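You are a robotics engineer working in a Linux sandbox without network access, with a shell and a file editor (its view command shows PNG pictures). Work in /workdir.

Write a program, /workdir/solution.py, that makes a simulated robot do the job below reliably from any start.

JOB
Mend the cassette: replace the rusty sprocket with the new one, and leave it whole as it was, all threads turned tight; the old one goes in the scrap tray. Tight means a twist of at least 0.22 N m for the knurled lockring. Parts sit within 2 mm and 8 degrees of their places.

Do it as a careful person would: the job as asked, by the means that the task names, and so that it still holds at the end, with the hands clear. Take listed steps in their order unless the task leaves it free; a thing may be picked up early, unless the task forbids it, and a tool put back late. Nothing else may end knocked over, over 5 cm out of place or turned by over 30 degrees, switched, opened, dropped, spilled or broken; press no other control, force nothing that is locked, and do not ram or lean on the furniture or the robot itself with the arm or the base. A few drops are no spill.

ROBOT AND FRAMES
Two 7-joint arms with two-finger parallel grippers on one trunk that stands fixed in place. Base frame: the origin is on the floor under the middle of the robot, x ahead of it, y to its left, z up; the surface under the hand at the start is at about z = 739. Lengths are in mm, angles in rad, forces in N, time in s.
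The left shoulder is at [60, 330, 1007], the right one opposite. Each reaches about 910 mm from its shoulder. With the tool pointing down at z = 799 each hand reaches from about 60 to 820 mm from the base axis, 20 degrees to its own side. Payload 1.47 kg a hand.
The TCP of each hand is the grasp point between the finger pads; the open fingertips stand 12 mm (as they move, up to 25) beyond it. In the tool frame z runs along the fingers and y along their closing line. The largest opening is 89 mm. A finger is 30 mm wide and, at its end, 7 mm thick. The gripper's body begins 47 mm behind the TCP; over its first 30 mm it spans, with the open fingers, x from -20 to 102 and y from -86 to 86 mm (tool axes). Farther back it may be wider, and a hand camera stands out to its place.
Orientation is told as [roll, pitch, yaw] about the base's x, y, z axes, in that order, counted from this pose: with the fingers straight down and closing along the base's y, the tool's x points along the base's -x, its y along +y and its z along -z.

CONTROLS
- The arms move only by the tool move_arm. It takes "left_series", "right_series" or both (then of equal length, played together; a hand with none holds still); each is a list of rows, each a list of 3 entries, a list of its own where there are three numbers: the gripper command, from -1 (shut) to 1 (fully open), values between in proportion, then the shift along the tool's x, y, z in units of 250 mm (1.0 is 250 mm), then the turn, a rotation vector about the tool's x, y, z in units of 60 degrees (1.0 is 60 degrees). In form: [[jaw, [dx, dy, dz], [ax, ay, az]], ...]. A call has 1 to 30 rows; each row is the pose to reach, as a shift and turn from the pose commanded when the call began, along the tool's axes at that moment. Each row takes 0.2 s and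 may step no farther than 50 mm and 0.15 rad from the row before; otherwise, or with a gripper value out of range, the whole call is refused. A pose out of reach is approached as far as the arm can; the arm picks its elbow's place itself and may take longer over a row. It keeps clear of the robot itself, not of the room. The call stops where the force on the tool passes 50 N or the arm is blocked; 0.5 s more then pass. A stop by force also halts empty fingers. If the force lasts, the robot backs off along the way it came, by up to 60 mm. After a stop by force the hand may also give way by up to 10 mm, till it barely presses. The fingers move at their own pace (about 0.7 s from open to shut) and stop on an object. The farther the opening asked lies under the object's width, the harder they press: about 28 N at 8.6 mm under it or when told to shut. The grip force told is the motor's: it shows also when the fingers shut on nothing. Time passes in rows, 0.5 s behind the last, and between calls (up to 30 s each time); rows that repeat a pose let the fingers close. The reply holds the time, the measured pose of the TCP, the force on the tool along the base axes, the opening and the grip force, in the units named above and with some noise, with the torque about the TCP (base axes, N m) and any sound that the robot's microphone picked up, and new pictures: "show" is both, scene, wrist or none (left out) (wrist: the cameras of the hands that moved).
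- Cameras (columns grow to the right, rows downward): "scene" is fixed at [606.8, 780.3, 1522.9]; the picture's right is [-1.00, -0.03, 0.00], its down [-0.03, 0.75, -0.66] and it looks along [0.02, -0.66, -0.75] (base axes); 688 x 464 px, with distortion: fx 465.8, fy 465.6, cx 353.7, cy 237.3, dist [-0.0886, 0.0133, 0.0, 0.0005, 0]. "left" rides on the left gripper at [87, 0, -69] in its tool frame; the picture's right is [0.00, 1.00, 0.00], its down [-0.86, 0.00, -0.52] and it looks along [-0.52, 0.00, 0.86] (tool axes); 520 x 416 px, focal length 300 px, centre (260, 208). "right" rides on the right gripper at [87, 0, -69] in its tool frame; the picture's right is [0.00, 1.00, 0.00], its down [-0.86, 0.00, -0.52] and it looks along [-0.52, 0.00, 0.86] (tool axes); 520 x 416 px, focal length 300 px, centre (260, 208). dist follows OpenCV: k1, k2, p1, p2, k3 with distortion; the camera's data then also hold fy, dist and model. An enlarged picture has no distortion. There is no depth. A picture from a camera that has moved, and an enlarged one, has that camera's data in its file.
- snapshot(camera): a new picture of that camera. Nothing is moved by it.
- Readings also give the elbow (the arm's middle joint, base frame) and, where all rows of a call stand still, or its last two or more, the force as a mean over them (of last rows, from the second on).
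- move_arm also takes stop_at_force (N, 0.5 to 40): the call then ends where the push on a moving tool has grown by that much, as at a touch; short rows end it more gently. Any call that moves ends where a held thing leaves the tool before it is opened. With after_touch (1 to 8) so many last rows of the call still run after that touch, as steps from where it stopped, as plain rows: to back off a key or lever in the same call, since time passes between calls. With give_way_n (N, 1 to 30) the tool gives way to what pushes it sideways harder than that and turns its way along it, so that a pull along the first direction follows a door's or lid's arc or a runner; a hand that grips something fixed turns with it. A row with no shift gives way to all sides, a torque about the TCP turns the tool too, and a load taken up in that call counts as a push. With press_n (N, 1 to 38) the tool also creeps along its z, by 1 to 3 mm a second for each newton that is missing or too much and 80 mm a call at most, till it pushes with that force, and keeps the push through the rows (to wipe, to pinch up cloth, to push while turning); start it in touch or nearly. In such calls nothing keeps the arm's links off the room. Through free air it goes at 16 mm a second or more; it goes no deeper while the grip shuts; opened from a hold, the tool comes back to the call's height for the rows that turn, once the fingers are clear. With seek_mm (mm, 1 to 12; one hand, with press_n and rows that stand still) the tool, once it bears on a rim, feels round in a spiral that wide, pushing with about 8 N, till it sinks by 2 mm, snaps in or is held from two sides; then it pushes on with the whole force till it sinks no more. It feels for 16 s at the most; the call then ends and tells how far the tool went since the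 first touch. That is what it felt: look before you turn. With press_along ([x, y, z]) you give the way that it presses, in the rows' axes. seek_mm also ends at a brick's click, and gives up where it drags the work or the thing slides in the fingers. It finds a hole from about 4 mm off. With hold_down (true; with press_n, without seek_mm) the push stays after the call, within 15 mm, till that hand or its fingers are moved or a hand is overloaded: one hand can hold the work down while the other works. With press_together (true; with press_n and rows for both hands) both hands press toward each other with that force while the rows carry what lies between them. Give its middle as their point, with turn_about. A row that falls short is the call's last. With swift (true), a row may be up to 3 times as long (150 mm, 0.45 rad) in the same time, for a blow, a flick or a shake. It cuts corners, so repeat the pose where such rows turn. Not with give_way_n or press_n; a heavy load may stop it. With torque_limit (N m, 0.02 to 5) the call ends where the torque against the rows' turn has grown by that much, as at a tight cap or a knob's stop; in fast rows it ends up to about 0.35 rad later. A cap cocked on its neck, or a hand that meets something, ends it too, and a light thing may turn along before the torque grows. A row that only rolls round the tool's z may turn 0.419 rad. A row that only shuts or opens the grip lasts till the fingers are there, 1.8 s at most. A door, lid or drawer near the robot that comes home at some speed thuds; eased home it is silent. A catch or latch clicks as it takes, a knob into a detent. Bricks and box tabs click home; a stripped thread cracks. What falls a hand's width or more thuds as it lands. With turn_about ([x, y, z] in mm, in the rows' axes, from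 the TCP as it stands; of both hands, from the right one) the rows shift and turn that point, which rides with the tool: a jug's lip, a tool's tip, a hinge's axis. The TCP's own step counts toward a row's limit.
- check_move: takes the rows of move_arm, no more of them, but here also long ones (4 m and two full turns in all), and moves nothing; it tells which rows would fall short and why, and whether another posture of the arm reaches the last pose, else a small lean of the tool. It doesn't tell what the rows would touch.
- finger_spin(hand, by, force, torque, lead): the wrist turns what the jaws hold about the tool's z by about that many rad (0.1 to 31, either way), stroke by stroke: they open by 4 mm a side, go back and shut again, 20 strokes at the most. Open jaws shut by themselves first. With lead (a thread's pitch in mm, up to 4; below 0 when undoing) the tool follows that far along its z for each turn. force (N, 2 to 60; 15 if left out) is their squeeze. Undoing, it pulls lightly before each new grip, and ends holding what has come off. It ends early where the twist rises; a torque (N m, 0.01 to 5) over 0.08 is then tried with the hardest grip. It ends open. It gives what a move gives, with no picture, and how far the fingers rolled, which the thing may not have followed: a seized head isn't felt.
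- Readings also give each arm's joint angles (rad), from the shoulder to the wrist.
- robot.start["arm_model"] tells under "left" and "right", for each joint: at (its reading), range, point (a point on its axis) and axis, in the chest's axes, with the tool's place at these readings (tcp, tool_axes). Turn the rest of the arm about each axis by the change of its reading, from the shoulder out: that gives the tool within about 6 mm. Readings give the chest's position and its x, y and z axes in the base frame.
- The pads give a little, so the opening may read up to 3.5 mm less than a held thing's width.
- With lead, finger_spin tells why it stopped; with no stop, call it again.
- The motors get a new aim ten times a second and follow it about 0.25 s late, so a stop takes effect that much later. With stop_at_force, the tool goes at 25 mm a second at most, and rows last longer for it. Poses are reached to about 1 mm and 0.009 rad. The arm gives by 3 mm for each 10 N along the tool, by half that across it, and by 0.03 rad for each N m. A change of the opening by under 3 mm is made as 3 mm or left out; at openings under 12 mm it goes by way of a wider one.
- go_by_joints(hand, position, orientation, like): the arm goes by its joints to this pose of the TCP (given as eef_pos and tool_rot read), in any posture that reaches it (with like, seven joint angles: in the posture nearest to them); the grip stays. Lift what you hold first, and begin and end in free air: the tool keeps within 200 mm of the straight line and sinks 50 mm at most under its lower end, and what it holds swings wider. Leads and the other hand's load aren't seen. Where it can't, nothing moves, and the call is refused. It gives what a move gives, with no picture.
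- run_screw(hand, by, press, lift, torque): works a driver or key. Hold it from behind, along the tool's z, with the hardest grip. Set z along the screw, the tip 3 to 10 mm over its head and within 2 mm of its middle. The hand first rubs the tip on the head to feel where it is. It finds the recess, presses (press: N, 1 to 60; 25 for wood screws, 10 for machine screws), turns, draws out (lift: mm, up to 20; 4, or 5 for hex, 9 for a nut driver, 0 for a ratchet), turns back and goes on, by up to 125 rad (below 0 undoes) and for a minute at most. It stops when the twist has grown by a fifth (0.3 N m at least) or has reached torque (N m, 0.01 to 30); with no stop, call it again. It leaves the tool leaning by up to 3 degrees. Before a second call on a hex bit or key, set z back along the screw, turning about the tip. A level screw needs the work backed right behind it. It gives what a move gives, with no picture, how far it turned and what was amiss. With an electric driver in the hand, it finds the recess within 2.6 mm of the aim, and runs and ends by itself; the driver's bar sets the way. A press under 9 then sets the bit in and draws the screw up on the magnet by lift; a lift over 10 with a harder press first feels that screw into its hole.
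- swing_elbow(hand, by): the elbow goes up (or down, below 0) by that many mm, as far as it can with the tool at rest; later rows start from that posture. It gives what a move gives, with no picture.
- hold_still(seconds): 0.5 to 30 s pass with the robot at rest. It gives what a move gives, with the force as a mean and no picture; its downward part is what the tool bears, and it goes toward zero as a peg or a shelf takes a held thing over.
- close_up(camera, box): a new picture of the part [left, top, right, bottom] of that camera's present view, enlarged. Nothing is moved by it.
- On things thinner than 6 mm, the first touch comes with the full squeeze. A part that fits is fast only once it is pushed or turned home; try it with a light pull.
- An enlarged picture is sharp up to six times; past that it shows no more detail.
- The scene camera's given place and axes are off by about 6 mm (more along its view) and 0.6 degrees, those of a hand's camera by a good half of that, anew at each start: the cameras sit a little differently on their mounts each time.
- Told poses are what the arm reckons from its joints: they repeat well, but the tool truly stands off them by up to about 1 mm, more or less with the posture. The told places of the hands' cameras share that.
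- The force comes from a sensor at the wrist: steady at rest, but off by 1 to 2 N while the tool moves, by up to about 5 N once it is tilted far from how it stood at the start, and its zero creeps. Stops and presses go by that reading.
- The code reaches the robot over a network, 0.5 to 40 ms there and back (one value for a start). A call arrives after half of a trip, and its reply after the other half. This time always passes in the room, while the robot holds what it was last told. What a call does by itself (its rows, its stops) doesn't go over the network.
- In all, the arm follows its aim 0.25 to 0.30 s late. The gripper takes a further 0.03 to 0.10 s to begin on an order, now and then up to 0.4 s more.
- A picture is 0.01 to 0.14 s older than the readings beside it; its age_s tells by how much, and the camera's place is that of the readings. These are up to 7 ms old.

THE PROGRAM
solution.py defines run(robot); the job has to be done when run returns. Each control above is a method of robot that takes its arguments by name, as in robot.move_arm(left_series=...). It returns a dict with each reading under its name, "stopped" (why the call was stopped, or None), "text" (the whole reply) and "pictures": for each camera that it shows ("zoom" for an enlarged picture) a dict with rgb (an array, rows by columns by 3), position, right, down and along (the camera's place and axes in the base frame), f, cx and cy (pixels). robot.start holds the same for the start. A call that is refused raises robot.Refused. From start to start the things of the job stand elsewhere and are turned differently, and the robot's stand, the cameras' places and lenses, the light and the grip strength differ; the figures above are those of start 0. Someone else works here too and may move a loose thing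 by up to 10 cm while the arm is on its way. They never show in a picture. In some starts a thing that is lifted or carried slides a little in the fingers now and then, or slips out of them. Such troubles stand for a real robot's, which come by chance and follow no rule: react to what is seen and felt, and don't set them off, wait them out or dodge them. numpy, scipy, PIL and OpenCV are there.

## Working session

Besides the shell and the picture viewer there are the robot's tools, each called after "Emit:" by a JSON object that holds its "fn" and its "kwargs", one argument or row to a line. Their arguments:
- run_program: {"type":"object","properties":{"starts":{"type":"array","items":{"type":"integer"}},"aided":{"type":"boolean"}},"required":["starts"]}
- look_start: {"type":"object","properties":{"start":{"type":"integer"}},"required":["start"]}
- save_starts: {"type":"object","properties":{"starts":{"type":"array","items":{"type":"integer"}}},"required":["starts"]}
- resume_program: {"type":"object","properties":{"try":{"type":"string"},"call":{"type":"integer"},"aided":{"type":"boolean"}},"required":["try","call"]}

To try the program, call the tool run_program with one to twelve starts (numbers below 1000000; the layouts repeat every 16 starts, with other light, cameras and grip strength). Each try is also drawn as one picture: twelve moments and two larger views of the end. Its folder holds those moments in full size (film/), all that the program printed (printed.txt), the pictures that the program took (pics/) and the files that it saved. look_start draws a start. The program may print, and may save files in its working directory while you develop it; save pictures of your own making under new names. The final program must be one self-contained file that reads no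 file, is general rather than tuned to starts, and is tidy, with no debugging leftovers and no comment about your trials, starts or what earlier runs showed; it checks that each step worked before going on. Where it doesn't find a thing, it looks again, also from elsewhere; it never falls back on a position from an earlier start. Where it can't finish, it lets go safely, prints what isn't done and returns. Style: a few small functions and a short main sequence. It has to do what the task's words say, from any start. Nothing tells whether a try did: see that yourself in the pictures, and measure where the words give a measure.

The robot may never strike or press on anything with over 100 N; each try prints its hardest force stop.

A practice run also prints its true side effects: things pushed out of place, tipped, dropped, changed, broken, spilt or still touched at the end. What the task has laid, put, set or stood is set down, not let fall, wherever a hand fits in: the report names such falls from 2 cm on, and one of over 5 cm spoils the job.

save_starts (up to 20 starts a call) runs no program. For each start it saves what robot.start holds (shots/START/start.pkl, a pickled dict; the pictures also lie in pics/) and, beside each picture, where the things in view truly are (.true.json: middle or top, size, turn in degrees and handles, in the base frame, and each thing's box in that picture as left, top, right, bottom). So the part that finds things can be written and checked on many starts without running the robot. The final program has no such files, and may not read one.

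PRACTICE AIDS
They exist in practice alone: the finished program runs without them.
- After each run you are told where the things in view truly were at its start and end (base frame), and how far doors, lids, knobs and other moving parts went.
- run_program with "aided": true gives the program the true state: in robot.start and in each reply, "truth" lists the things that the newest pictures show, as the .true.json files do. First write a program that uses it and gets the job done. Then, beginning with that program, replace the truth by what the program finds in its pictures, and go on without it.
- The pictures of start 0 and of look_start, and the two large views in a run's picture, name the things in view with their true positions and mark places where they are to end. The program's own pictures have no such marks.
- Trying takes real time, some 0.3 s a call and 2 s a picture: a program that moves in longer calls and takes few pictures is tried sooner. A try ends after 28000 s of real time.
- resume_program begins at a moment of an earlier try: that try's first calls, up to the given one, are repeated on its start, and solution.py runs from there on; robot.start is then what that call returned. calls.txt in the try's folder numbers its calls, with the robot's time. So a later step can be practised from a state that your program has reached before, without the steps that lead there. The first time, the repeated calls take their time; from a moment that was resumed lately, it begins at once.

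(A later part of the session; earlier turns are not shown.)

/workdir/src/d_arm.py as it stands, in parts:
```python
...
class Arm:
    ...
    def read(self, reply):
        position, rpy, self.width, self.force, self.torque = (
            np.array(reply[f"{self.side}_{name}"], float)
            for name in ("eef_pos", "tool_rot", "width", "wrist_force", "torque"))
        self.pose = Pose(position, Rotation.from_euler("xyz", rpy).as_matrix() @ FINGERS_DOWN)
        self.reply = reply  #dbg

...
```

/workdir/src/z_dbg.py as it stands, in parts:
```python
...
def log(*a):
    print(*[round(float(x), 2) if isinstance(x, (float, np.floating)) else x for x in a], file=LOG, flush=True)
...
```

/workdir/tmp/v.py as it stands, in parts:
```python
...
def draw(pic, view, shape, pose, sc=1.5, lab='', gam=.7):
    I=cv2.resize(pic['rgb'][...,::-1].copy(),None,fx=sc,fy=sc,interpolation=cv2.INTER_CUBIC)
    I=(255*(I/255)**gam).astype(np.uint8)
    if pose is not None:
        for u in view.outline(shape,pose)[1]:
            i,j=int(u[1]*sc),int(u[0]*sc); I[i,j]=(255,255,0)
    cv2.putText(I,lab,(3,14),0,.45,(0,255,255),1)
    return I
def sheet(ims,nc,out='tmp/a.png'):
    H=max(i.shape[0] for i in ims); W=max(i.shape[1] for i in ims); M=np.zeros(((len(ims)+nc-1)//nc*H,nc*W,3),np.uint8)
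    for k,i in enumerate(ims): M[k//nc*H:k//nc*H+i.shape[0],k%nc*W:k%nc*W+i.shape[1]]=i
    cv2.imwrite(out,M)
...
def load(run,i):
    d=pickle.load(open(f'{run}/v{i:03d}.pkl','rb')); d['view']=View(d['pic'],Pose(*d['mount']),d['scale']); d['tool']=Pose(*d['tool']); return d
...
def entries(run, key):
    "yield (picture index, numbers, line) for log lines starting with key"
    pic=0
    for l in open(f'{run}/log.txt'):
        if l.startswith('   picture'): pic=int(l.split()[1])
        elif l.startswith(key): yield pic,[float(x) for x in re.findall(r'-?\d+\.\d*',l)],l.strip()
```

Emit:
{"fn": "run_program", "kwargs": {
  "starts": [0,12,9,15,1,2,4,5,6,7,10,14],
  "aided": true
}}

```text
start 0: the program ran to its end; ended at 437 s after 333 calls; force stops 0; side effects: wc sprocket is still touched; picture: runs/027_start0/film.png
truly, at the start (base frame, mm): riveted sprocket cluster middle [734.0, 104.0, 805.0], turned -101.0 degrees; sixteen tooth sprocket middle [734.0, 104.0, 813.0], turned -101.0 degrees; new sprocket middle [759.0, 444.0, 756.0], turned -51.0 degrees; thirteen tooth sprocket middle [734.0, 104.0, 822.0], turned -101.0 degrees; twelve tooth sprocket middle [734.0, 104.0, 827.0], turned -101.0 degrees; knurled lockring middle [734.0, 104.0, 831.0], turned -54.0 degrees; rusty sprocket middle [734.0, 104.0, 817.0], turned -101.0 degrees; scrap top [658.0, -85.0, 743.0], turned -103.0 degrees; scrap tray middle [658.0, -85.0, 754.0], turned -103.0 degrees
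truly, at the end (base frame, mm): riveted sprocket cluster middle [734.0, 104.0, 805.0], turned -101.0 degrees; sixteen tooth sprocket middle [734.0, 104.0, 813.0], turned -101.0 degrees; new sprocket middle [759.0, 444.0, 756.0], turned -51.0 degrees; thirteen tooth sprocket middle [734.0, 104.0, 822.0], turned -101.0 degrees; spacer ring middle [734.0, 104.0, 824.0], turned -101.0 degrees; twelve tooth sprocket middle [558.0, 62.0, 743.0], turned -98.0 degrees; knurled lockring middle [550.0, 104.0, 748.0], turned -78.0 degrees; rusty sprocket middle [734.0, 104.0, 817.0], turned -101.0 degrees; scrap top [658.0, -85.0, 743.0], turned -103.0 degrees; scrap tray middle [658.0, -85.0, 754.0], turned -103.0 degrees; cassette stand middle [734.0, 104.0, 785.0], turned -101.0 degrees; sprocket board middle [787.0, 343.0, 748.0], turned -101.0 degrees; cassette leaflet middle [959.0, 60.0, 871.0], turned -105.0 degrees
over the 12 tooth sprocket is not squarely in the fingers

start 12: the program ran to its end; ended at 738 s after 617 calls; force stops 0; side effects: none; picture: runs/027_start12/film.png
truly, at the start (base frame, mm): riveted sprocket cluster middle [689.0, 109.0, 796.0], turned -84.0 degrees; sixteen tooth sprocket middle [689.0, 109.0, 804.0], turned -84.0 degrees; new sprocket middle [610.0, 440.0, 750.0], turned -34.0 degrees; thirteen tooth sprocket middle [689.0, 109.0, 813.0], turned -84.0 degrees; twelve tooth sprocket middle [689.0, 109.0, 818.0], turned -84.0 degrees; knurled lockring middle [689.0, 109.0, 820.0], turned -84.0 degrees; rusty sprocket middle [689.0, 109.0, 808.0], turned -84.0 degrees; scrap top [678.0, -76.0, 736.0], turned -76.0 degrees; sprocket board middle [667.0, 353.0, 742.0], turned -84.0 degrees; cassette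 stand middle [689.0, 109.0, 776.0], turned -84.0 degrees; scrap tray middle [678.0, -76.0, 747.0], turned -76.0 degrees
truly, at the end (base frame, mm): riveted sprocket cluster middle [689.0, 109.0, 796.0], turned -84.0 degrees; sixteen tooth sprocket middle [689.0, 109.0, 804.0], turned -84.0 degrees; new sprocket middle [610.0, 440.0, 750.0], turned -34.0 degrees; thirteen tooth sprocket middle [689.0, 109.0, 813.0], turned -84.0 degrees; spacer ring middle [689.0, 109.0, 815.0], turned -84.0 degrees; twelve tooth sprocket middle [492.0, 100.0, 739.0], turned -106.0 degrees; knurled lockring middle [491.0, 101.0, 736.0], turned -106.0 degrees; rusty sprocket middle [689.0, 109.0, 808.0], turned -84.0 degrees; scrap top [678.0, -76.0, 736.0], turned -76.0 degrees; cassette stand middle [689.0, 109.0, 776.0], turned -84.0 degrees; scrap tray middle [678.0, -76.0, 747.0], turned -76.0 degrees; sprocket board middle [667.0, 353.0, 742.0], turned -84.0 degrees; cassette leaflet middle [938.0, 108.0, 864.0], turned -90.0 degrees

start 9: the program ran to its end; ended at 314 s after 230 calls; force stops 0; side effects: wc sprocket is still touched; picture: runs/027_start9/film.png
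truly, at the start (base frame, mm): riveted sprocket cluster middle [590.0, 284.0, 803.0], turned -81.0 degrees; sixteen tooth sprocket middle [590.0, 284.0, 812.0], turned -81.0 degrees; new sprocket middle [496.0, 610.0, 752.0], turned -31.0 degrees; thirteen tooth sprocket middle [590.0, 284.0, 822.0], turned -81.0 degrees; twelve tooth sprocket middle [590.0, 284.0, 826.0], turned -81.0 degrees; knurled lockring middle [590.0, 284.0, 830.0], turned -122.0 degrees; rusty sprocket middle [590.0, 284.0, 817.0], turned -81.0 degrees; scrap top [614.0, 36.0, 739.0], turned -52.0 degrees; scrap tray middle [614.0, 36.0, 750.0], turned -52.0 degrees; sprocket board middle [556.0, 527.0, 745.0], turned -81.0 degrees; cassette stand middle [590.0, 284.0, 782.0], turned -81.0 degrees; club jersey middle [778.0, -182.0, 770.0], its own corners (two of the hem, then the upper outer ends) [[698.0, -190.0, 737.0], [770.0, -160.0, 736.0], [810.0, -276.0, 736.0], [707.0, -119.0, 738.0]], the middle of its top edge [878.0, -219.0, 737.0], 17% lying open; cassette leaflet middle [830.0, 368.0, 868.0], turned -89.0 degrees
truly, at the end (base frame, mm): riveted sprocket cluster middle [590.0, 284.0, 803.0], turned -81.0 degrees; sixteen tooth sprocket middle [590.0, 284.0, 812.0], turned -81.0 degrees; twelve tooth sprocket middle [415.0, 208.0, 786.0], turned -101.0 degrees; knurled lockring middle [415.0, 208.0, 780.0], turned 180.0 degrees; scrap top [614.0, 36.0, 739.0], turned -52.0 degrees; cassette stand middle [590.0, 284.0, 782.0], turned -81.0 degrees; scrap tray middle [614.0, 36.0, 750.0], turned -52.0 degrees; brown mailer front wall middle [575.0, 282.0, 526.0], turned to 0.0 degrees (shut 90.0, open 0.0); brown mailer right front ear middle [593.0, 170.0, 526.0],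 turned to -0.0 degrees (shut 90.0, open 0.0); sprocket board middle [556.0, 527.0, 745.0], turned -81.0 degrees; brake pad box middle [617.0, -15.0, 533.0], turned -81.0 degrees; cassette leaflet middle [830.0, 368.0, 868.0], turned -89.0 degrees
truly, parts that move: brown mailer front wall turns from 90 (shut) to 0 (open) degrees: 0 at the start, 0 to 0 on the way, 0 at the end; brown mailer right front ear turns from 90 (shut) to 0 (open) degrees: -0 at the start, -0 to -0 on the way, -0 at the end

start 15: the program ran to its end; ended at 721 s after 645 calls; force stops 0; side effects: none; picture: runs/027_start15/film.png
truly, at the start (base frame, mm): riveted sprocket cluster middle [645.0, 159.0, 814.0], turned -77.0 degrees; sixteen tooth sprocket middle [645.0, 159.0, 822.0], turned -77.0 degrees; new sprocket middle [528.0, 472.0, 766.0], turned -27.0 degrees; thirteen tooth sprocket middle [645.0, 159.0, 832.0], turned -77.0 degrees; twelve tooth sprocket middle [645.0, 159.0, 837.0], turned -77.0 degrees; knurled lockring middle [645.0, 159.0, 840.0], turned 95.0 degrees; rusty sprocket middle [645.0, 159.0, 827.0], turned -77.0 degrees; scrap top [720.0, -75.0, 752.0], turned -62.0 degrees; sprocket board middle [593.0, 399.0, 758.0], turned -77.0 degrees; cassette stand middle [645.0, 159.0, 794.0], turned -77.0 degrees; red towel middle [524.0, 696.0, 764.0], its own corners [[574.0, 648.0, 749.0], [609.0, 734.0, 749.0], [430.0, 702.0, 749.0], [486.0, 551.0, 749.0]], 35% lying open
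truly, at the end (base frame, mm): riveted sprocket cluster middle [645.0, 159.0, 814.0], turned -77.0 degrees; sixteen tooth sprocket middle [645.0, 159.0, 822.0], turned -77.0 degrees; spacer ring middle [645.0, 159.0, 830.0], turned -77.0 degrees; thirteen tooth sprocket middle [539.0, 41.0, 752.0], turned -76.0 degrees; spacer ring middle [538.0, 40.0, 750.0], turned -65.0 degrees; twelve tooth sprocket middle [488.0, 122.0, 759.0], turned -67.0 degrees; knurled lockring middle [488.0, 123.0, 753.0], turned 89.0 degrees; rusty sprocket middle [645.0, 159.0, 827.0], turned -77.0 degrees; scrap top [720.0, -75.0, 752.0], turned -62.0 degrees; cassette stand middle [645.0, 159.0, 794.0], turned -77.0 degrees; scrap tray middle [720.0, -75.0, 764.0], turned -62.0 degrees; sprocket board middle [593.0, 399.0, 758.0], turned -77.0 degrees; cassette leaflet middle [905.0, 180.0, 881.0], turned -65.0 degrees

start 1: the program ran to its end; ended at 695 s after 417 calls; force stops 0; side effects: wc sprocket is still touched; wc lockring is still touched; picture: runs/027_start1/film.png
truly, at the start (base frame, mm): riveted sprocket cluster middle [694.0, 75.0, 798.0], turned -99.0 degrees; sixteen tooth sprocket middle [694.0, 75.0, 806.0], turned -99.0 degrees; new sprocket middle [709.0, 406.0, 748.0], turned -49.0 degrees; thirteen tooth sprocket middle [694.0, 75.0, 816.0], turned -99.0 degrees; twelve tooth sprocket middle [694.0, 75.0, 821.0], turned -99.0 degrees; knurled lockring middle [694.0, 75.0, 824.0], turned 157.0 degrees; rusty sprocket middle [694.0, 75.0, 811.0], turned -99.0 degrees; scrap top [638.0, -166.0, 734.0], turned -123.0 degrees; scrap tray middle [638.0, -166.0, 744.0], turned -123.0 degrees; cassette stand middle [694.0, 75.0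, 777.0], turned -99.0 degrees; sprocket board middle [737.0, 316.0, 740.0], turned -99.0 degrees
truly, at the end (base frame, mm): riveted sprocket cluster middle [694.0, 75.0, 798.0], turned -99.0 degrees; sixteen tooth sprocket middle [694.0, 75.0, 806.0], turned -99.0 degrees; spacer ring middle [641.0, 88.0, 749.0], turned -108.0 degrees; thirteen tooth sprocket middle [546.0, 140.0, 734.0], turned -112.0 degrees; twelve tooth sprocket middle [536.0, 48.0, 749.0], turned -94.0 degrees; knurled lockring middle [541.0, 45.0, 738.0], turned 148.0 degrees; rusty sprocket middle [694.0, 75.0, 811.0], turned -99.0 degrees; scrap top [638.0, -166.0, 734.0], turned -123.0 degrees; cassette stand middle [694.0, 75.0, 777.0], turned -99.0 degrees; scrap tray middle [638.0, -166.0, 744.0], turned -123.0 degrees; sprocket board middle [738.0, 316.0, 740.0], turned -99.0 degrees; cassette leaflet middle [900.0, 26.0, 863.0], turned -100.0 degrees
Mishap with the 12 tooth sprocket: dropped.
Mishap with the 13 tooth sprocket: dropped.
Mishap with the 13 tooth sprocket: the part slipped out of the fingers.
Mishap with the lower spacer: dropped.
Mishap with the lower spacer: something is in the way to the lower spacer.
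Mishap with the lower spacer: something is in the way to the lower spacer.
Mishap with the lower spacer: something is in the way to the lower spacer.
Mishap with the lower spacer: something is in the way to the lower spacer.
Mishap with the lower spacer: something is in the way to the lower spacer.
Mishap with the lower spacer: something is in the way to the lower spacer.
over

start 2: the program ran to its end; ended at 375 s after 214 calls; force stops 0; side effects: wc sprocket is still touched; picture: runs/027_start2/film.png
truly, at the start (base frame, mm): riveted sprocket cluster middle [667.0, 125.0, 803.0], turned -98.0 degrees; sixteen tooth sprocket middle [667.0, 125.0, 810.0], turned -98.0 degrees; new sprocket middle [676.0, 458.0, 754.0], turned -48.0 degrees; thirteen tooth sprocket middle [667.0, 125.0, 820.0], turned -98.0 degrees; twelve tooth sprocket middle [667.0, 125.0, 824.0], turned -98.0 degrees; knurled lockring middle [667.0, 125.0, 828.0], turned 162.0 degrees; rusty sprocket middle [667.0, 125.0, 815.0], turned -98.0 degrees; scrap top [636.0, -117.0, 741.0], turned -97.0 degrees; scrap tray middle [636.0, -117.0, 751.0], turned -97.0 degrees; cassette stand middle [667.0, 125.0, 783.0], turned -98.0 degrees; club jersey middle [708.0, -376.0, 773.0], its own corners (two of the hem, then the upper outer ends) [[629.0, -360.0, 739.0], [706.0, -353.0, 739.0], [709.0, -476.0, 738.0], [659.0, -295.0, 740.0]], the middle of its top edge [791.0, -441.0, 739.0], 17% lying open
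truly, at the end (base frame, mm): riveted sprocket cluster middle [667.0, 125.0, 803.0], turned -99.0 degrees; sixteen tooth sprocket middle [667.0, 125.0, 810.0], turned -99.0 degrees; new sprocket middle [676.0, 458.0, 754.0], turned -48.0 degrees; thirteen tooth sprocket middle [667.0, 125.0, 819.0], turned -99.0 degrees; spacer ring middle [667.0, 125.0, 822.0], turned -99.0 degrees; twelve tooth sprocket middle [664.0, 126.0, 834.0], turned -99.0 degrees; knurled lockring middle [617.0, 134.0, 759.0], turned 10.0 degrees; rusty sprocket middle [667.0, 125.0, 815.0], turned -99.0 degrees; scrap top [636.0, -117.0, 741.0], turned -97.0 degrees; cassette stand middle [667.0, 125.0, 783.0], turned -98.0 degrees; scrap tray middle [636.0, -117.0, 751.0], turned -97.0 degrees; sprocket board middle [708.0, 367.0, 747.0], turned -98.0 degrees; cassette leaflet middle [919.0, 91.0, 870.0], turned -109.0 degrees
Mishap with the lockring: dropped.
Mishap with the lockring: something is in the way to the lockring.
Mishap with the lockring: something is in the way to the lockring.
Mishap with the lockring: something is in the way to the lockring.
Mishap with the lockring: something is in the way to the lockring.
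Mishap with the lockring: something is in the way to the lockring.
over

start 4: the program ran to its end; ended at 611 s after 380 calls; force stops 0; side effects: none; picture: runs/027_start4/film.png
truly, at the start (base frame, mm): riveted sprocket cluster middle [635.0, 166.0, 798.0], turned -81.0 degrees; sixteen tooth sprocket middle [635.0, 166.0, 806.0], turned -81.0 degrees; new sprocket middle [537.0, 495.0, 749.0], turned -31.0 degrees; thirteen tooth sprocket middle [635.0, 166.0, 815.0], turned -81.0 degrees; twelve tooth sprocket middle [635.0, 166.0, 820.0], turned -81.0 degrees; knurled lockring middle [635.0, 166.0, 823.0], turned 91.0 degrees; rusty sprocket middle [635.0, 166.0, 810.0], turned -81.0 degrees; scrap top [628.0, -45.0, 736.0], turned -60.0 degrees; sprocket board middle [600.0, 409.0, 741.0], turned -81.0 degrees; scrap tray middle [628.0, -45.0, 748.0], turned -60.0 degrees; cassette stand middle [635.0, 166.0, 778.0], turned -81.0 degrees
truly, at the end (base frame, mm): riveted sprocket cluster middle [635.0, 164.0, 798.0], turned -79.0 degrees; sixteen tooth sprocket middle [635.0, 164.0, 806.0], turned -79.0 degrees; spacer ring middle [635.0, 165.0, 808.0], turned -79.0 degrees; new sprocket middle [627.0, -45.0, 737.0], turned 34.0 degrees; spacer ring middle [493.0, 39.0, 733.0], turned -90.0 degrees; thirteen tooth sprocket middle [466.0, 220.0, 736.0], turned -46.0 degrees; twelve tooth sprocket middle [478.0, 127.0, 742.0], turned -158.0 degrees; knurled lockring middle [478.0, 127.0, 737.0], turned 82.0 degrees; rusty sprocket middle [615.0, 153.0, 815.0], turned -73.0 degrees; scrap top [628.0, -45.0, 736.0], turned -60.0 degrees; scrap tray middle [628.0, -45.0, 748.0], turned -60.0 degrees; cassette stand middle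 [635.0, 164.0, 778.0], turned -79.0 degrees; club jersey middle [826.0, -299.0, 767.0], its own corners (two of the hem, then the upper outer ends) [[746.0, -307.0, 734.0], [817.0, -277.0, 733.0], [858.0, -393.0, 733.0], [754.0, -236.0, 735.0]], the middle of its top edge [925.0, -336.0, 733.0], 17% lying open; cassette leaflet middle [864.0, 253.0, 865.0], turned -87.0 degrees
Mishap with the 12 tooth sprocket: dropped.
Mishap with the upper spacer: dropped.
Mishap with the 13 tooth sprocket: dropped.
Mishap with the rusty sprocket: dropped.
Mishap with the rusty sprocket: the part slipped out of the fingers.

start 5: the program ran to its end; ended at 526 s after 339 calls; force stops 0; side effects: none; picture: runs/027_start5/film.png
truly, at the start (base frame, mm): riveted sprocket cluster middle [681.0, 86.0, 811.0], turned -82.0 degrees; sixteen tooth sprocket middle [681.0, 86.0, 820.0], turned -82.0 degrees; new sprocket middle [594.0, 415.0, 761.0], turned -32.0 degrees; thirteen tooth sprocket middle [681.0, 86.0, 829.0], turned -82.0 degrees; spacer ring middle [681.0, 86.0, 832.0], turned -82.0 degrees; twelve tooth sprocket middle [681.0, 86.0, 834.0], turned -82.0 degrees; knurled lockring middle [681.0, 86.0, 838.0], turned -114.0 degrees; rusty sprocket middle [681.0, 86.0, 824.0], turned -82.0 degrees; scrap top [749.0, -67.0, 746.0], turned -79.0 degrees; sprocket board middle [652.0, 329.0, 753.0], turned -82.0 degrees; cassette stand middle [681.0, 86.0, 790.0], turned -82.0 degrees
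truly, at the end (base frame, mm): riveted sprocket cluster middle [682.0, 86.0, 811.0], turned -82.0 degrees; sixteen tooth sprocket middle [682.0, 86.0, 820.0], turned -82.0 degrees; new sprocket middle [594.0, 415.0, 761.0], turned -32.0 degrees; thirteen tooth sprocket middle [682.0, 86.0, 829.0], turned -82.0 degrees; spacer ring middle [681.0, 86.0, 832.0], turned -82.0 degrees; twelve tooth sprocket middle [609.0, 24.0, 744.0], turned -79.0 degrees; knurled lockring middle [521.0, 60.0, 748.0], turned -94.0 degrees; rusty sprocket middle [682.0, 86.0, 824.0], turned -82.0 degrees; scrap top [749.0, -67.0, 746.0], turned -79.0 degrees; cassette stand middle [681.0, 86.0, 790.0], turned -82.0 degrees; scrap tray middle [749.0, -67.0, 757.0], turned -79.0 degrees; sprocket board middle [652.0, 329.0, 753.0], turned -82.0 degrees; cassette leaflet middle [956.0, 160.0, 875.0], turned -78.0 degrees
Mishap with the lockring: dropped.
Mishap with the 12 tooth sprocket: dropped.
Mishap with the 12 tooth sprocket: the 12 tooth sprocket is not squarely in the fingers.
Mishap with the 12 tooth sprocket: the 12 tooth sprocket is not squarely in the fingers.
Mishap with the 12 tooth sprocket: the part slipped out of the fingers.
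Mishap with the 12 tooth sprocket: the 12 tooth sprocket is not squarely in the fingers.
Mishap with the 12 tooth sprocket: the 12 tooth sprocket is not squarely in the fingers.
Mishap with the 12 tooth sprocket: something is in the way to the 12 tooth sprocket.
Mishap with the 12 tooth sprocket: the 12 tooth sprocket is not squarely in the fingers.
Mishap with the 12 tooth sprocket: the 12 tooth sprocket is not squarely in the fingers.
over

start 6: the program ran to its end; ended at 493 s after 280 calls; force stops 0; side effects: wc stand is still touched; picture: runs/027_start6/film.png
truly, at the start (base frame, mm): riveted sprocket cluster middle [646.0, 105.0, 802.0], turned -83.0 degrees; sixteen tooth sprocket middle [646.0, 105.0, 810.0], turned -83.0 degrees; new sprocket middle [563.0, 425.0, 756.0], turned -33.0 degrees; thirteen tooth sprocket middle [646.0, 105.0, 820.0], turned -83.0 degrees; twelve tooth sprocket middle [646.0, 105.0, 824.0], turned -83.0 degrees; knurled lockring middle [646.0, 105.0, 827.0], turned -83.0 degrees; rusty sprocket middle [646.0, 105.0, 815.0], turned -83.0 degrees; scrap top [654.0, -80.0, 741.0], turned -109.0 degrees; scrap tray middle [654.0, -80.0, 752.0], turned -109.0 degrees; cassette stand middle [646.0, 105.0, 782.0], turned -83.0 degrees; sprocket board middle [620.0, 349.0, 747.0], turned -83.0 degrees
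truly, at the end (base frame, mm): 
Mishap with the lockring: dropped.
Mishap with the 12 tooth sprocket: dropped.
Mishap with the 12 tooth sprocket: the 12 tooth sprocket is not squarely in the fingers.
Mishap with the 12 tooth sprocket: the 12 tooth sprocket is not squarely in the fingers.
Mishap with the 12 tooth sprocket: the 12 tooth sprocket is not squarely in the fingers.
Mishap with the 12 tooth sprocket: the fingers do not get round the 12 tooth sprocket.
Mishap with the 12 tooth sprocket: the fingers do not get round the 12 tooth sprocket.
over

start 7: the program ran to its end; ended at 540 s after 338 calls; force stops 0; side effects: none; picture: runs/027_start7/film.png
truly, at the start (base frame, mm): riveted sprocket cluster middle [713.0, 83.0, 815.0], turned -96.0 degrees; sixteen tooth sprocket middle [713.0, 83.0, 823.0], turned -96.0 degrees; new sprocket middle [710.0, 422.0, 763.0], turned -46.0 degrees; thirteen tooth sprocket middle [713.0, 83.0, 833.0], turned -96.0 degrees; twelve tooth sprocket middle [713.0, 83.0, 838.0], turned -96.0 degrees; knurled lockring middle [713.0, 83.0, 841.0], turned -176.0 degrees; rusty sprocket middle [713.0, 83.0, 828.0], turned -96.0 degrees; scrap top [670.0, -91.0, 749.0], turned -115.0 degrees
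truly, at the end (base frame, mm): riveted sprocket cluster middle [713.0, 83.0, 815.0], turned -96.0 degrees; sixteen tooth sprocket middle [713.0, 83.0, 823.0], turned -96.0 degrees; spacer ring middle [713.0, 83.0, 826.0], turned -96.0 degrees; new sprocket middle [710.0, 422.0, 763.0], turned -46.0 degrees; spacer ring middle [546.0, -33.0, 747.0], turned -10.0 degrees; thirteen tooth sprocket middle [565.0, 150.0, 749.0], turned 158.0 degrees; twelve tooth sprocket middle [552.0, 58.0, 756.0], turned -179.0 degrees; knurled lockring middle [552.0, 58.0, 750.0], turned 174.0 degrees; rusty sprocket middle [670.0, -90.0, 750.0], turned -34.0 degrees; scrap top [670.0, -91.0, 749.0], turned -115.0 degrees; scrap tray middle [670.0, -91.0, 759.0], turned -115.0 degrees; cassette stand middle [713.0, 83.0, 793.0], turned -96.0 degrees; cassette leaflet middle [929.0, 101.0, 878.0], turned -97.0 degrees; club jersey middle [771.0, -416.0, 781.0], its own corners (two of the hem, then the upper outer ends) [[692.0, -403.0, 747.0], [769.0, -393.0, 747.0], [777.0, -516.0, 746.0], [719.0, -337.0, 748.0]], the middle of its top edge [857.0, -479.0, 747.0], 17% lying open; sprocket board middle [746.0, 326.0, 755.0], turned -96.0 degrees
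Mishap with the 12 tooth sprocket: dropped.
Mishap with the 12 tooth sprocket: the part slipped out of the fingers.
Mishap with the upper spacer: dropped.
Mishap with the 13 tooth sprocket: dropped.
Mishap with the lower spacer: dropped.
Mishap with the rusty sprocket: dropped.

start 10: the program ran to its end; ended at 773 s after 461 calls; force stops 1, the hardest at 50 N; side effects: none; picture: runs/027_start10/film.png
truly, at the start (base frame, mm): riveted sprocket cluster middle [629.0, 133.0, 812.0], turned -85.0 degrees; sixteen tooth sprocket middle [629.0, 133.0, 820.0], turned -85.0 degrees; new sprocket middle [558.0, 462.0, 762.0], turned -35.0 degrees; thirteen tooth sprocket middle [629.0, 133.0, 830.0], turned -85.0 degrees; twelve tooth sprocket middle [629.0, 133.0, 835.0], turned -85.0 degrees; knurled lockring middle [629.0, 133.0, 838.0], turned -142.0 degrees; rusty sprocket middle [629.0, 133.0, 825.0], turned -85.0 degrees; scrap top [644.0, -59.0, 748.0], turned -62.0 degrees; scrap tray middle [644.0, -59.0, 758.0], turned -62.0 degrees; sprocket board middle [611.0, 378.0, 754.0], turned -85.0 degrees; cassette stand middle [629.0, 133.0, 791.0], turned -85.0 degrees
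truly, at the end (base frame, mm): riveted sprocket cluster middle [629.0, 133.0, 812.0], turned -85.0 degrees; sixteen tooth sprocket middle [629.0, 133.0, 820.0], turned -85.0 degrees; spacer ring middle [629.0, 133.0, 823.0], turned -85.0 degrees; new sprocket middle [643.0, -58.0, 748.0], turned -79.0 degrees; spacer ring middle [483.0, 201.0, 745.0], turned -90.0 degrees; thirteen tooth sprocket middle [530.0, -20.0, 747.0], turned -150.0 degrees; spacer ring middle [522.0, 13.0, 745.0], turned 114.0 degrees; twelve tooth sprocket middle [471.0, 99.0, 754.0], turned -90.0 degrees; knurled lockring middle [471.0, 100.0, 749.0], turned -65.0 degrees; rusty sprocket middle [624.0, 138.0, 836.0], turned -96.0 degrees; scrap top [644.0, -59.0, 748.0], turned -62.0 degrees; scrap tray middle [644.0, -59.0, 758.0], turned -62.0 degrees; cassette stand middle [629.0, 133.0, 791.0], turned -85.0 degrees; cassette leaflet middle [897.0, 112.0, 876.0], turned -90.0 degrees; club jersey middle [788.0, -344.0, 779.0], its own corners (two of the hem, then the upper outer ends) [[707.0, -347.0, 745.0], [781.0, -321.0, 745.0], [813.0, -440.0, 745.0], [721.0, -277.0, 747.0]], the middle of its top edge [884.0, -387.0, 745.0], 17% lying open; sprocket board middle [611.0, 378.0, 754.0], turned -85.0 degrees
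Mishap with the lockring: dropped.
Mishap with the 12 tooth sprocket: dropped.
Mishap with the upper spacer: dropped.
Mishap with the upper spacer: the upper spacer is not squarely in the fingers.
Mishap with the 13 tooth sprocket: dropped.
Mishap with the rusty sprocket: dropped.
Mishap with the rusty sprocket: the hand struck something.
Mishap with the rusty sprocket: the rusty sprocket is not squarely in the fingers.

start 14: the program ran to its end; ended at 610 s after 385 calls; force stops 0; side effects: none; picture: runs/027_start14/film.png
truly, at the start (base frame, mm): riveted sprocket cluster middle [586.0, 100.0, 808.0], turned -87.0 degrees; sixteen tooth sprocket middle [586.0, 100.0, 816.0], turned -87.0 degrees; new sprocket middle [530.0, 431.0, 760.0], turned -37.0 degrees; thirteen tooth sprocket middle [586.0, 100.0, 825.0], turned -87.0 degrees; spacer ring middle [586.0, 100.0, 827.0], turned -87.0 degrees; twelve tooth sprocket middle [586.0, 100.0, 829.0], turned -87.0 degrees; knurled lockring middle [586.0, 100.0, 832.0], turned -87.0 degrees; rusty sprocket middle [586.0, 100.0, 820.0], turned -87.0 degrees; scrap top [558.0, -123.0, 747.0], turned -98.0 degrees; sprocket board middle [578.0, 344.0, 752.0], turned -87.0 degrees; scrap tray middle [558.0, -123.0, 759.0], turned -98.0 degrees; cassette stand middle [586.0, 100.0, 788.0], turned -87.0 degrees; club jersey middle [725.0, -384.0, 778.0], its own corners (two of the hem, then the upper outer ends) [[645.0, -383.0, 745.0], [720.0, -361.0, 744.0], [747.0, -481.0, 744.0], [661.0, -314.0, 746.0]], the middle of its top edge [820.0, -431.0, 744.0], 17% lying open; cassette leaflet middle [864.0, 132.0, 876.0], turned -91.0 degrees
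truly, at the end (base frame, mm): riveted sprocket cluster middle [586.0, 100.0, 808.0], turned -87.0 degrees; sixteen tooth sprocket middle [586.0, 100.0, 816.0], turned -87.0 degrees; new sprocket middle [530.0, 431.0, 760.0], turned -37.0 degrees; spacer ring middle [437.0, 195.0, 744.0], turned -131.0 degrees; thirteen tooth sprocket middle [445.0, 19.0, 747.0], turned 113.0 degrees; twelve tooth sprocket middle [422.0, 103.0, 753.0], turned 158.0 degrees; knurled lockring middle [423.0, 104.0, 748.0], turned -97.0 degrees; rusty sprocket middle [586.0, 100.0, 820.0], turned -87.0 degrees; scrap top [558.0, -123.0, 747.0], turned -98.0 degrees; scrap tray middle [558.0, -123.0, 759.0], turned -98.0 degrees; cassette stand middle [586.0, 100.0, 788.0], turned -87.0 degrees; cassette leaflet middle [864.0, 132.0, 876.0], turned -91.0 degrees; club jersey middle [725.0, -384.0, 778.0], its own corners (two of the hem, then the upper outer ends) [[645.0, -383.0, 745.0], [720.0, -361.0, 744.0], [747.0, -481.0, 744.0], [661.0, -314.0, 746.0]], the middle of its top edge [820.0, -431.0, 744.0], 17% lying open
Mishap with the lockring: dropped.
Mishap with the 12 tooth sprocket: dropped.
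Mishap with the 13 tooth sprocket: dropped.
Mishap with the lower spacer: dropped.
over
```

```bash
cd /workdir && for s in 0 12 9 15; do echo "== $s"; grep '^free\|^WEDGE' runs/027_start$s/log.txt | awk '{print $1,$2,$3}' | sort | uniq -c | tr '\n' ';' | tr -s ' '; echo; grep '^WEDGE\|REMEDY' runs/027_start$s/log.txt | tr '\n' ';' | cut -c1-900; echo; done
```

```text
== 0
 1 WEDGE 12 0; 1 WEDGE 3 0; 3 free 12 0; 2 free 12 4; 14 free 3 0; 9 free 3 4; 1 free 3r 0; 1 free 3r 4; 1 free drop 0; 2 free drop 4; 1 free first 0;
WEDGE 3 0 -0.4;  REMEDY shake 5.35 -0.8;WEDGE 12 0 -0.4;  REMEDY shake 5.35 0.0;

== 12
 1 WEDGE 3 0; 15 free 12 0; 2 free 12 4; 31 free 3 0; 16 free 3 4; 4 free 3r 0; 3 free 3r 4; 2 free drop 0; 3 free drop 4; 1 free first 0;
WEDGE 3 0 -0.3;  REMEDY shake 3.97 0.9;

== 9
 1 WEDGE 3 0; 1 WEDGE drop 0; 2 free 12 0; 2 free 12 4; 4 free 3 0; 1 free 3 4; 1 free drop 0; 1 free first 0;
WEDGE 3 0 -1.1;  REMEDY shake 4.85 -1.3;WEDGE drop 0 -0.8;  REMEDY shake 43.85 -1.2;  REMEDY tap 44.85 -1.3;  REMEDY lever+ 46.85 -1.3;  REMEDY lever- 45.85 -1.3;  REMEDY rub 44.85 -1.0;

== 15
 17 free 12 0; 10 free 12 4; 24 free 3 0; 19 free 3 4; 5 free 3r 0; 8 free drop 0; 1 free first 0;
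```

```bash
cd /workdir && cat > dl <<'E'
#!/bin/bash
grep '^TRUTH\|^plan\|^DROP\|^MISHAP\|^handover\|^grasped\|^released' runs/$1/log.txt | grep -v 'dropped$' | sed 's/array//g; s/ tooth//g; s/ sprocket//g; s/^\(grasped [a-z0-9 ]*[0-9.]*\) .*/\1/; s/^released.*/rel/; s/MISHAP [a-z0-9]* \(spacer \)\?/!! /' | tr -s ' ' | tr '\n' ';' | sed 's/DROP/\nDROP/g; s/TRUTH/\n   T/g' | cut -c1-${2:-200}; echo
E
chmod +x dl; for s in 1 2 5 6; do echo "== $s"; ./dl 027_start$s; done
```

```text
== 1
grasped lockring 40.67;rel;grasped 12 51.12;
DROP 12 12.05;
   T [(([691.0, 72.0, 824.0], -91.0, 10), ([ 3., -2., 94.]))];plan -0.11 88.83 10.25 0.0;grasped 12 51.12;rel;grasped upper spacer 40.67;rel;grasped 13 55.08;
DROP 13 96.02;
   T [(([594.0, 99.0, 731.0], -114.0, 180), ([ -9., -102., 1.]))];
   T [(([594.0, 99.0, 731.0], -114.0, 180), ([ -9., -102., 1.]))];plan -0.95 -48.33 8.59 0.15;grasped 13 55.08;!! the part slipped out of the fingers;
   T [(([498.0, 81.0, 737.0], 161.0, 166), ([ 24., -195., 7.]))];plan -0.5 129.8 22.51 0.15;grasped 13 56.09;handover 55.3 55.3 [0.3 0.5 3.6] [ 0.2 -0.1 -0.4];rel;
   T [(([430.0, -1.0, 731.0], -121.0, 0), ([ 115., -249., 1.]))];plan -0.97 81.8 8.59 0.15;grasped 13 54.77;rel;grasped lower spacer 40.67;
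DROP lower spacer 73.35;
   T [(([641.0, 88.0, 749.0], -108.0, 180), ([ -5., -54., 19.])), (([546.0, 141.0, 732.0], -90.0, 0), ([ -43., -156., 2.]))];plan -1.2 -157.52 4.38 0.0;!! something is in the way to the lower spacer;
   T [(([641.0, 88.0, 749.0], -108.0, 180), ([ -5., -54., 19.])), (([546.0, 141.0, 732.0], -90.0, 0), ([ -43., -156., 2.]))];plan -2.3 -157.51 23.98 0.15;!! something is in the way to the lower spacer
   T [(([641.0, 88.0, 749.0], -108.0, 180), ([ -5., -54., 19.])), (([546.0, 141.0, 732.0], -90.0, 0), ([ -43., -156., 2.]))];plan -3.08 -157.71 27.41 0.15;!! something is in the way to the lower space
   T [(([641.0, 88.0, 749.0], -108.0, 180), ([ -5., -54., 19.])), (([546.0, 141.0, 732.0], -90.0, 0), ([ -43., -156., 2.]))];plan -13.27 170.31 52.19 0.15;!! something is in the way to the lower space
   T [(([641.0, 88.0, 749.0], -108.0, 180), ([ -5., -54., 19.]))];plan -16.71 -136.83 51.29 0.15;!! something is in the way to the lower spacer;
   T [(([641.0, 88.0, 749.0], -108.0, 180), ([ -5., -54., 19.]))];plan -17.8 45.6 2.22 0.75;!! something is in the way to the lower spacer;
   T [(([641.0, 88.0, 749.0], -108.0, 180), ([ -5., -54., 19.]))];

== 2
grasped lockring 40.69;
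DROP lockring 82.27;
   T [(([617.0, 134.0, 759.0], 10.0, 180), ([ -1., -51., 22.]))];
   T [(([617.0, 134.0, 759.0], 10.0, 180), ([ -1., -51., 22.]))];plan -7.97 129.45 46.7 0.3;!! something is in the way to the lockring;
   T [(([617.0, 134.0, 759.0], 10.0, 180), ([ -1., -51., 22.]))];plan -1.69 168.81 0.0 0.0;!! something is in the way to the lockring;
   T [(([617.0, 134.0, 759.0], 10.0, 180), ([ -1., -51., 22.]))];plan -2.13 168.86 0.0 0.0;!! something is in the way to the lockring;
   T [(([617.0, 134.0, 759.0], 10.0, 180), ([ -1., -51., 22.]))];plan -2.74 168.91 0.0 0.0;!! something is in the way to the lockring;
   T [(([617.0, 134.0, 759.0], 10.0, 180), ([ -1., -51., 22.]))];plan -3.12 -123.52 0.0 0.0;!! something is in the way to the lockring;
   T [(([617.0, 134.0, 759.0], 10.0, 180), ([ -1., -51., 22.]))];

== 5
grasped lockring 39.57;
DROP lockring 75.53;
   T [(([603.0, 56.0, 748.0], 50.0, 180), ([ 19., -81., 5.]))];
   T [(([603.0, 56.0, 748.0], 50.0, 180), ([ 19., -81., 5.]))];plan -1.17 44.18 8.59 0.15;grasped lockring 39.77;handover 39.5 39.5 [0.2 0. 0.4] [ 0.2 -0.3 -0.5];rel;
   T [(([429.0, 0.0, 748.0], -94.0, 0), ([ 51., -261., 5.]))];plan -0.22 90.0 0.0 0.0;grasped lockring 39.77;rel;grasped 12 51.04;
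DROP 12 94.11;
   T [(([563.0, 66.0, 744.0], -73.0, 180), ([ 3., -120., 1.]))];
   T [(([563.0, 66.0, 744.0], -73.0, 180), ([ 3., -120., 1.]))];plan -1.46 166.39 17.19 0.3;!! the 12 is not squarely in the fingers;
   T [];plan -1.67 -149.51 17.19 0.3;!! the 12 is not squarely in the fingers;
   T [(([576.0, 45.0, 744.0], -76.0, 180), ([ 26., -109., 1.]))];plan -1.78 163.97 8.59 0.15;!! the part slipped out of the fingers;
   T [];plan -1.99 117.21 8.59 0.15;!! the 12 is not squarely in the fingers;
   T [(([597.0, 53.0, 744.0], -79.0, 180), ([ 21., -88., 1.]))];plan -1.75 26.15 8.59 0.15;!! the 12 is not squarely in the fingers;
   T [(([606.0, 30.0, 744.0], -80.0, 180), ([ 45., -82., 1.]))];plan -2.29 47.48 8.59 0.15;!! something is in the way to the 12;
   T [];plan -2.7 25.1 8.59 0.15;!! the 12 is not squarely in the fingers;
   T [];plan -3.22 25.62 8.59 0.15;!! the 12 is not squarely in the fingers;
   T [(([609.0, 24.0, 744.0], -79.0, 180), ([ 51., -80., 1.]))];

== 6
grasped lockring 39.52;
DROP lockring 0;
   T [(([646.0, 105.0, 830.0], -138.0, 0), ([ 0., -0., 93.]))];plan -0.17 97.27 0.0 0.0;grasped lockring 40.05;rel;grasped 12 51.42;
DROP 12 92.36;
   T [(([550.0, 141.0, 738.0], -139.0, 180), ([-48., -91., 1.]))];
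   T [(([550.0, 141.0, 738.0], -139.0, 180), ([-48., -91., 1.]))];plan -1.2 32.99 8.59 0.15;!! the 12 is not squarely in the fingers;
   T [(([560.0, 124.0, 738.0], -141.0, 180), ([-30., -83., 1.]))];plan -1.71 31.92 8.59 0.15;!! the 12 is not squarely in the fingers;
   T [(([569.0, 112.0, 738.0], -142.0, 180), ([-16., -76., 1.]))];plan -2.58 30.54 8.59 0.15;!! the 12 is not squarely in the fingers;
   T [(([578.0, 98.0, 738.0], -143.0, 180), ([ -1., -69., 1.]))];plan -3.72 -172.72 42.97 0.75;!! the fingers do not get round the 12;
   T [(([577.0, 100.0, 738.0], -143.0, 180), ([ -4., -70., 1.]))];plan -4.22 -172.78 42.97 0.75;!! the fingers do not get round the 12;
   T [];
```

```bash
cd /workdir && for s in 4 7 10 14; do echo "== $s"; ./dl 027_start$s 260 | sed 's/(\[[0-9]*\.0, -\?[0-9]*\.0, [0-9]*\.0\], //g'; done; ./lg 027_start1 | awk '/DROP lower/,0' | grep 'sight' | head -8;  ./lg 027_start2 | grep 'sight' | head -8; for s in 1 2; do awk '/DROP lo/,0' runs/027_start$s/log.txt | grep -A14 '^plan' | grep 'stopped\|plan' | head -8 | cut -c1-150; done
```

```text
== 4
grasped lockring 40.58;rel;grasped 12 51.54;
DROP 12 58.17;
   T [(106.0, 175), ([ -11., -106., 3.]))];
   T [(104.0, 180), ([ -10., -105., 1.]))];plan -1.03 36.83 8.59 0.15;grasped 12 51.02;handover 48.9 48.4 [ 0.1 -0.7 3.6] [ 1.2 -0.4 1.3];rel;
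   T [(-158.0, 0), ([ 132., -230., 1.]))];plan -1.03 89.94 8.59 0.15;grasped 12 51.02;rel;grasped upper spacer 40.58;
DROP upper spacer 51.02;
   T [(-62.0, 180), ([ -11., -113., 1.]))];plan -0.6 45.14 0.0 0.0;grasped upper spacer 41.42;rel;grasped 13 55.34;
DROP 13 99.0;
   T [(-90.0, 0), ([-16., -86., 1.]))];plan -1.98 44.7 8.59 0.15;grasped 13 55.34;rel;grasped lower spacer 40.79;rel;grasped rusty 59.45;
DROP rusty 0;
   T [(-92.0, 29), ([ 2., -9., 89.]))];plan -0.32 81.83 8.59 0.15;grasped rusty 58.92;!! the part slipped out of the fingers;
   T [(-73.0, 41), ([ 11., -22., 83.]))];plan -0.32 87.5 8.59 0.15;grasped rusty 58.92;rel;

== 7
grasped lockring 40.46;rel;grasped 12 51.39;
DROP 12 79.59;
   T [(-96.0, 180), ([ -3., -140., 1.]))];
   T [(-96.0, 180), ([ -3., -140., 1.]))];plan -1.15 -96.63 8.59 0.15;grasped 12 50.99;!! the part slipped out of the fingers;
   T [(177.0, 32), ([ 102., -229., 15.]))];
   T [(175.0, 0), ([ 107., -227., 1.]))];plan -0.96 84.45 8.59 0.15;grasped 12 50.99;rel;grasped upper spacer 40.46;
DROP upper spacer 0;
   T [(-91.0, 0), ([-0., 0., 90.]))];plan -0.81 83.28 0.0 0.0;grasped upper spacer 40.85;rel;grasped 13 54.87;
DROP 13 58.1;
   T [(-117.0, 13), ([ -47., -160., 8.]))];plan -1.06 171.36 8.59 0.15;grasped 13 54.87;rel;grasped lower spacer 40.46;
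DROP lower spacer 33.16;
   T [];plan -0.64 -45.02 0.0 0.0;grasped lower spacer 41.35;rel;grasped rusty 58.84;
DROP rusty 0;
   T [(-91.0, 0), ([ 0., -0., 95.]))];plan -0.0 88.2 0.0 0.0;grasped rusty 58.84;rel;

== 10
grasped lockring 39.65;
DROP lockring 0;
   T [(-148.0, 0), ([ 1., 0., 97.]))];plan -0.3 73.01 0.0 0.0;grasped lockring 40.56;rel;grasped 12 51.52;
DROP 12 6.06;
   T [(-88.0, 16), ([ 4., -7., 93.]))];plan -0.17 90.01 16.0 0.0;grasped 12 51.21;rel;grasped upper spacer 40.56;
DROP upper spacer 70.95;
   T [(-90.0, 0), ([-18., -88., 1.]))];plan -1.31 -45.31 9.35 0.15;!! the upper spacer is not squarely in the fingers;
   T [(-90.0, 0), ([-105., -113., 1.]))];plan -0.58 -112.51 0.0 0.0;grasped upper spacer 40.56;rel;grasped 13 55.27;
DROP 13 0;
   T [(-81.0, 40), ([ -5., -23., 85.]))];plan -0.55 171.88 40.19 0.0;grasped 13 55.27;rel;grasped lower spacer 40.56;rel;grasped rusty 59.12;
DROP rusty 0;
   T [(-96.0, 29), ([-5., -4., 92.]))];
   T [(-96.0, 29), ([-5., -4., 92.]))];plan -0.68 72.44 19.79 0.15;!! the hand struck something;
   T [(-96.0, 29), ([-5., -4., 92.]))];
   T [(-96.0, 29), ([-5., -4., 92.]))];
   T [(-96.0, 29), ([-5., -4., 92.]))];plan -0.47 144.7 15.19 0.15;!! the rusty is not squarely in the fingers;
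   T [(-96.0, 29), ([-5., -4., 92.]))];
   T [(-96.0, 29), ([-5., -4., 92.]))];plan -0.55 -169.47 8.59 0.15;grasped rusty 59.12;rel;

== 14
grasped lockring 39.46;
DROP lockring 88.9;
   T [(-141.0, 0), ([ 72., -134., 4.]))];plan -0.18 45.02 0.0 0.0;grasped lockring 40.32;rel;grasped 12 51.47;
DROP 12 87.34;
   T [];
   T [];plan -1.33 165.3 17.19 0.3;grasped 12 51.04;handover 48.0 47.6 [-1.2 1. 0.2] [-0.1 -0.4 0. ];rel;
   T [(158.0, 0), ([ 92., -161., 0.]))];plan -0.96 89.81 8.59 0.15;grasped 12 51.04;rel;grasped upper spacer 40.75;rel;grasped 13 55.33;
DROP 13 70.65;
   T [(-12.0, 156), ([ 40., -70., 11.]))];
   T [(-12.0, 156), ([ 40., -70., 11.]))];plan -0.7 170.75 33.48 0.15;grasped 13 55.33;handover 51.6 51.6 [-0.4 0.9 -0.8] [-0.1 -0.2 0. ];rel;
   T [(90.0, 0), ([ 95., -200., 0.]))];plan -0.95 66.94 8.59 0.15;grasped 13 54.9;rel;grasped lower spacer 40.75;
DROP lower spacer 85.25;
   T [(-18.0, 148), ([ 52., -67., 10.])), (-89.0, 0), ([ 73., -145., 0.]))];plan -0.79 -157.63 38.88 0.15;grasped lower spacer 41.18;rel;

sight lower spacer 0.14 [591.43 113.24 753.25] [16.57  8.27 14.28] -0.04 15.9
sight lower spacer 0.32 [725.61  80.33 732.78] [-9.46 13.83  0.7 ] 1.22 16.66
sight lower spacer 0.65 [682.97 248.73 727.76] [-3.61  4.23 -4.32] 0.05 4.38
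sight lower spacer 0.69 [683.61 248.98 725.82] [ 0.65  0.24 -1.94] 0.72 15.38
sight lower spacer 0.67 [684.27 249.22 725.07] [ 0.66  0.25 -0.74] 0.94 18.84
sight lower spacer 0.68 [685.28 250.41 723.01] [ 1.01  1.18 -2.06] 1.44 20.5
sight lower spacer 0.81 [795.94 407.96 712.13] [  0.66   8.61 -19.94] 0.02 3.75
sight lower spacer 0.21 [722.23  67.75 740.99] [16.32 -1.18 -4.89] -0.95 14.76
sight lockring 0.09 [547.22 160.52 747.  ] [13.59  6.37  1.1 ] -1.32 17.28
sight lockring 0.46 [667.24 124.63 820.8 ] [-0.6  -1.95 -5.32] -98.01 0.99
sight lockring 0.41 [666.41 132.21 810.64] [ -0.84   7.58 -10.17] -99.52 7.35
sight lockring 0.53 [609.33 127.78 780.74] [-23.79   5.65 -27.39] -165.57 26.21
sight lockring 0.63 [620.32 132.57 755.29] [ 10.99   4.79 -25.46] -165.46 20.18
sight lockring 0.72 [626.79 124.31 729.29] [  6.47  -8.26 -25.99] -166.83 29.54
sight lockring 0.62 [628.65 142.79 727.75] [ 1.86 18.48 -1.54] -166.11 28.1
sight lockring 0.64 [619.15 131.38 748.47] [ -9.49 -11.42  20.72] -168.65 4.8
plan -1.2 -157.52 4.38 0.0
      t=509.9 [680.8 247.8 771.2] yaw=-157.6 w=46.0 [-0.4  0.1  1.4] Tz=-0.02 [0.4 0.8 0.4] {'stop_at_force': 4} stopped in row 10 : F
plan -2.3 -157.51 23.98 0.15
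      t=532.8 [679.1 247.2 774.6] yaw=-157.5 w=46.0 [-0.2  0.3  0.9] Tz=-0.01 [0.7 0.7 0.5] {'stop_at_force': 4} stopped in row 8 : F
plan -3.08 -157.71 27.41 0.15
      t=557.0 [677.1 246.8 774.2] yaw=-157.8 w=46.4 [-0.2  0.1  1.5] Tz=0.01 [0.8 0.7 0.4] {'stop_at_force': 4} stopped in row 9 : F
plan -13.27 170.31 52.19 0.15
      t=639.8 [498.6  64.3 756.3] yaw=170.4 w=46.4 [0.5 0.3 0.3] Tz=-0.02 [ 2.   1.2 -1.5] {'stop_at_force': 4} stopped in row 25 : F
plan -7.97 129.45 46.7 0.3
      t=259.6 [594.5 160.3 802.1] yaw=129.4 w=43.1 [-0.5  0.2  1.4] Tz=0.08 [-0.2  0.4 -2.5] {'stop_at_force': 4} stopped in row 16 : F
plan -1.69 168.81 0.0 0.0
      t=298.9 [617.1 135.  824.3] yaw=168.9 w=43.1 [-0.1 -0.2  0. ] Tz=0.01 [0.3 0.6 0.2] {'stop_at_force': 4} stopped in row 5 : F
plan -2.13 168.86 0.0 0.0
      t=325.5 [616.7 134.5 820.9] yaw=169.1 w=43.1 [-0.6  0.1  1.5] Tz=0.02 [-0.   0.6  0.3] {'stop_at_force': 4} stopped in row 6 : F
plan -2.74 168.91 0.0 0.0
      t=352.0 [617.  135.  820.8] yaw=168.8 w=43.5 [-0.6  0.3  1.6] Tz=0.02 [-0.3  0.7  0.5] {'stop_at_force': 4} stopped in row 6 : F
```

```bash
cd /workdir && cat > tmp/e1.py <<'E'
exec(open('tmp/v.py').read())
def log(*a): pass
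ims=[]
for run,key,n,skip in (('runs/027_start1','sight lower',3,0),('runs/027_start2','sight lock',5,2),('runs/027_start4','sight rusty',3,0),('runs/027_start10','sight rusty',4,0)):
    E=list(entries(run,key))[skip:skip+n]
    for k,(pic,nums,l) in enumerate(E):
        d=load(run,pic); print(run[-2:],pic,l)
        ims.append(draw(d['pic'],d['view'],None,None,sc=.7,lab=f'{run[-2:]} {pic} {nums[0]}'))
        if k==0 and run.endswith('t1'):
            d=load(run,pic+1); ims.append(draw(d['pic'],d['view'],None,None,sc=.7,lab=f'{pic+1}'))
sheet(ims,4)
E
python3 tmp/e1.py
```

```text
t1 36 sight lower spacer 0.14 [591.43 113.24 753.25] [16.57  8.27 14.28] -0.04 15.9
t1 38 sight lower spacer 0.32 [725.61  80.33 732.78] [-9.46 13.83  0.7 ] 1.22 16.66
t1 39 sight lower spacer 0.65 [682.97 248.73 727.76] [-3.61  4.23 -4.32] 0.05 4.38
t2 15 sight lockring 0.41 [666.41 132.21 810.64] [ -0.84   7.58 -10.17] -99.52 7.35
t2 24 sight lockring 0.53 [609.33 127.78 780.74] [-23.79   5.65 -27.39] -165.57 26.21
t2 25 sight lockring 0.63 [620.32 132.57 755.29] [ 10.99   4.79 -25.46] -165.46 20.18
t2 26 sight lockring 0.72 [626.79 124.31 729.29] [  6.47  -8.26 -25.99] -166.83 29.54
t2 28 sight lockring 0.62 [628.65 142.79 727.75] [ 1.86 18.48 -1.54] -166.11 28.1
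t4 40 sight rusty sprocket 0.3 [626.7  166.53 815.29] [-8.08 -0.37 -5.42] -92.14 21.25
t4 42 sight rusty sprocket 0.27 [625.6  163.03 821.42] [-1.08 -0.64 -0.05] -93.35 21.23
t4 43 sight rusty sprocket 0.37 [465.32 223.59 734.4 ] [1.   0.29 0.22] 4.73 12.37
10 42 sight rusty sprocket 0.26 [628.97 125.96 832.15] [ 0.44 -7.94 -3.56] -83.68 16.11
10 44 sight rusty sprocket 0.51 [506.84  17.48 749.13] [-0.64  0.73  3.36] 3.79 13.99
10 45 sight rusty sprocket 0.5 [505.77  17.18 752.06] [-1.07 -0.3   2.92] 3.66 12.88
10 46 sight rusty sprocket 0.28 [532.89   2.89 761.6 ] [ 27.12 -14.29   9.54] 5.97 14.6
```

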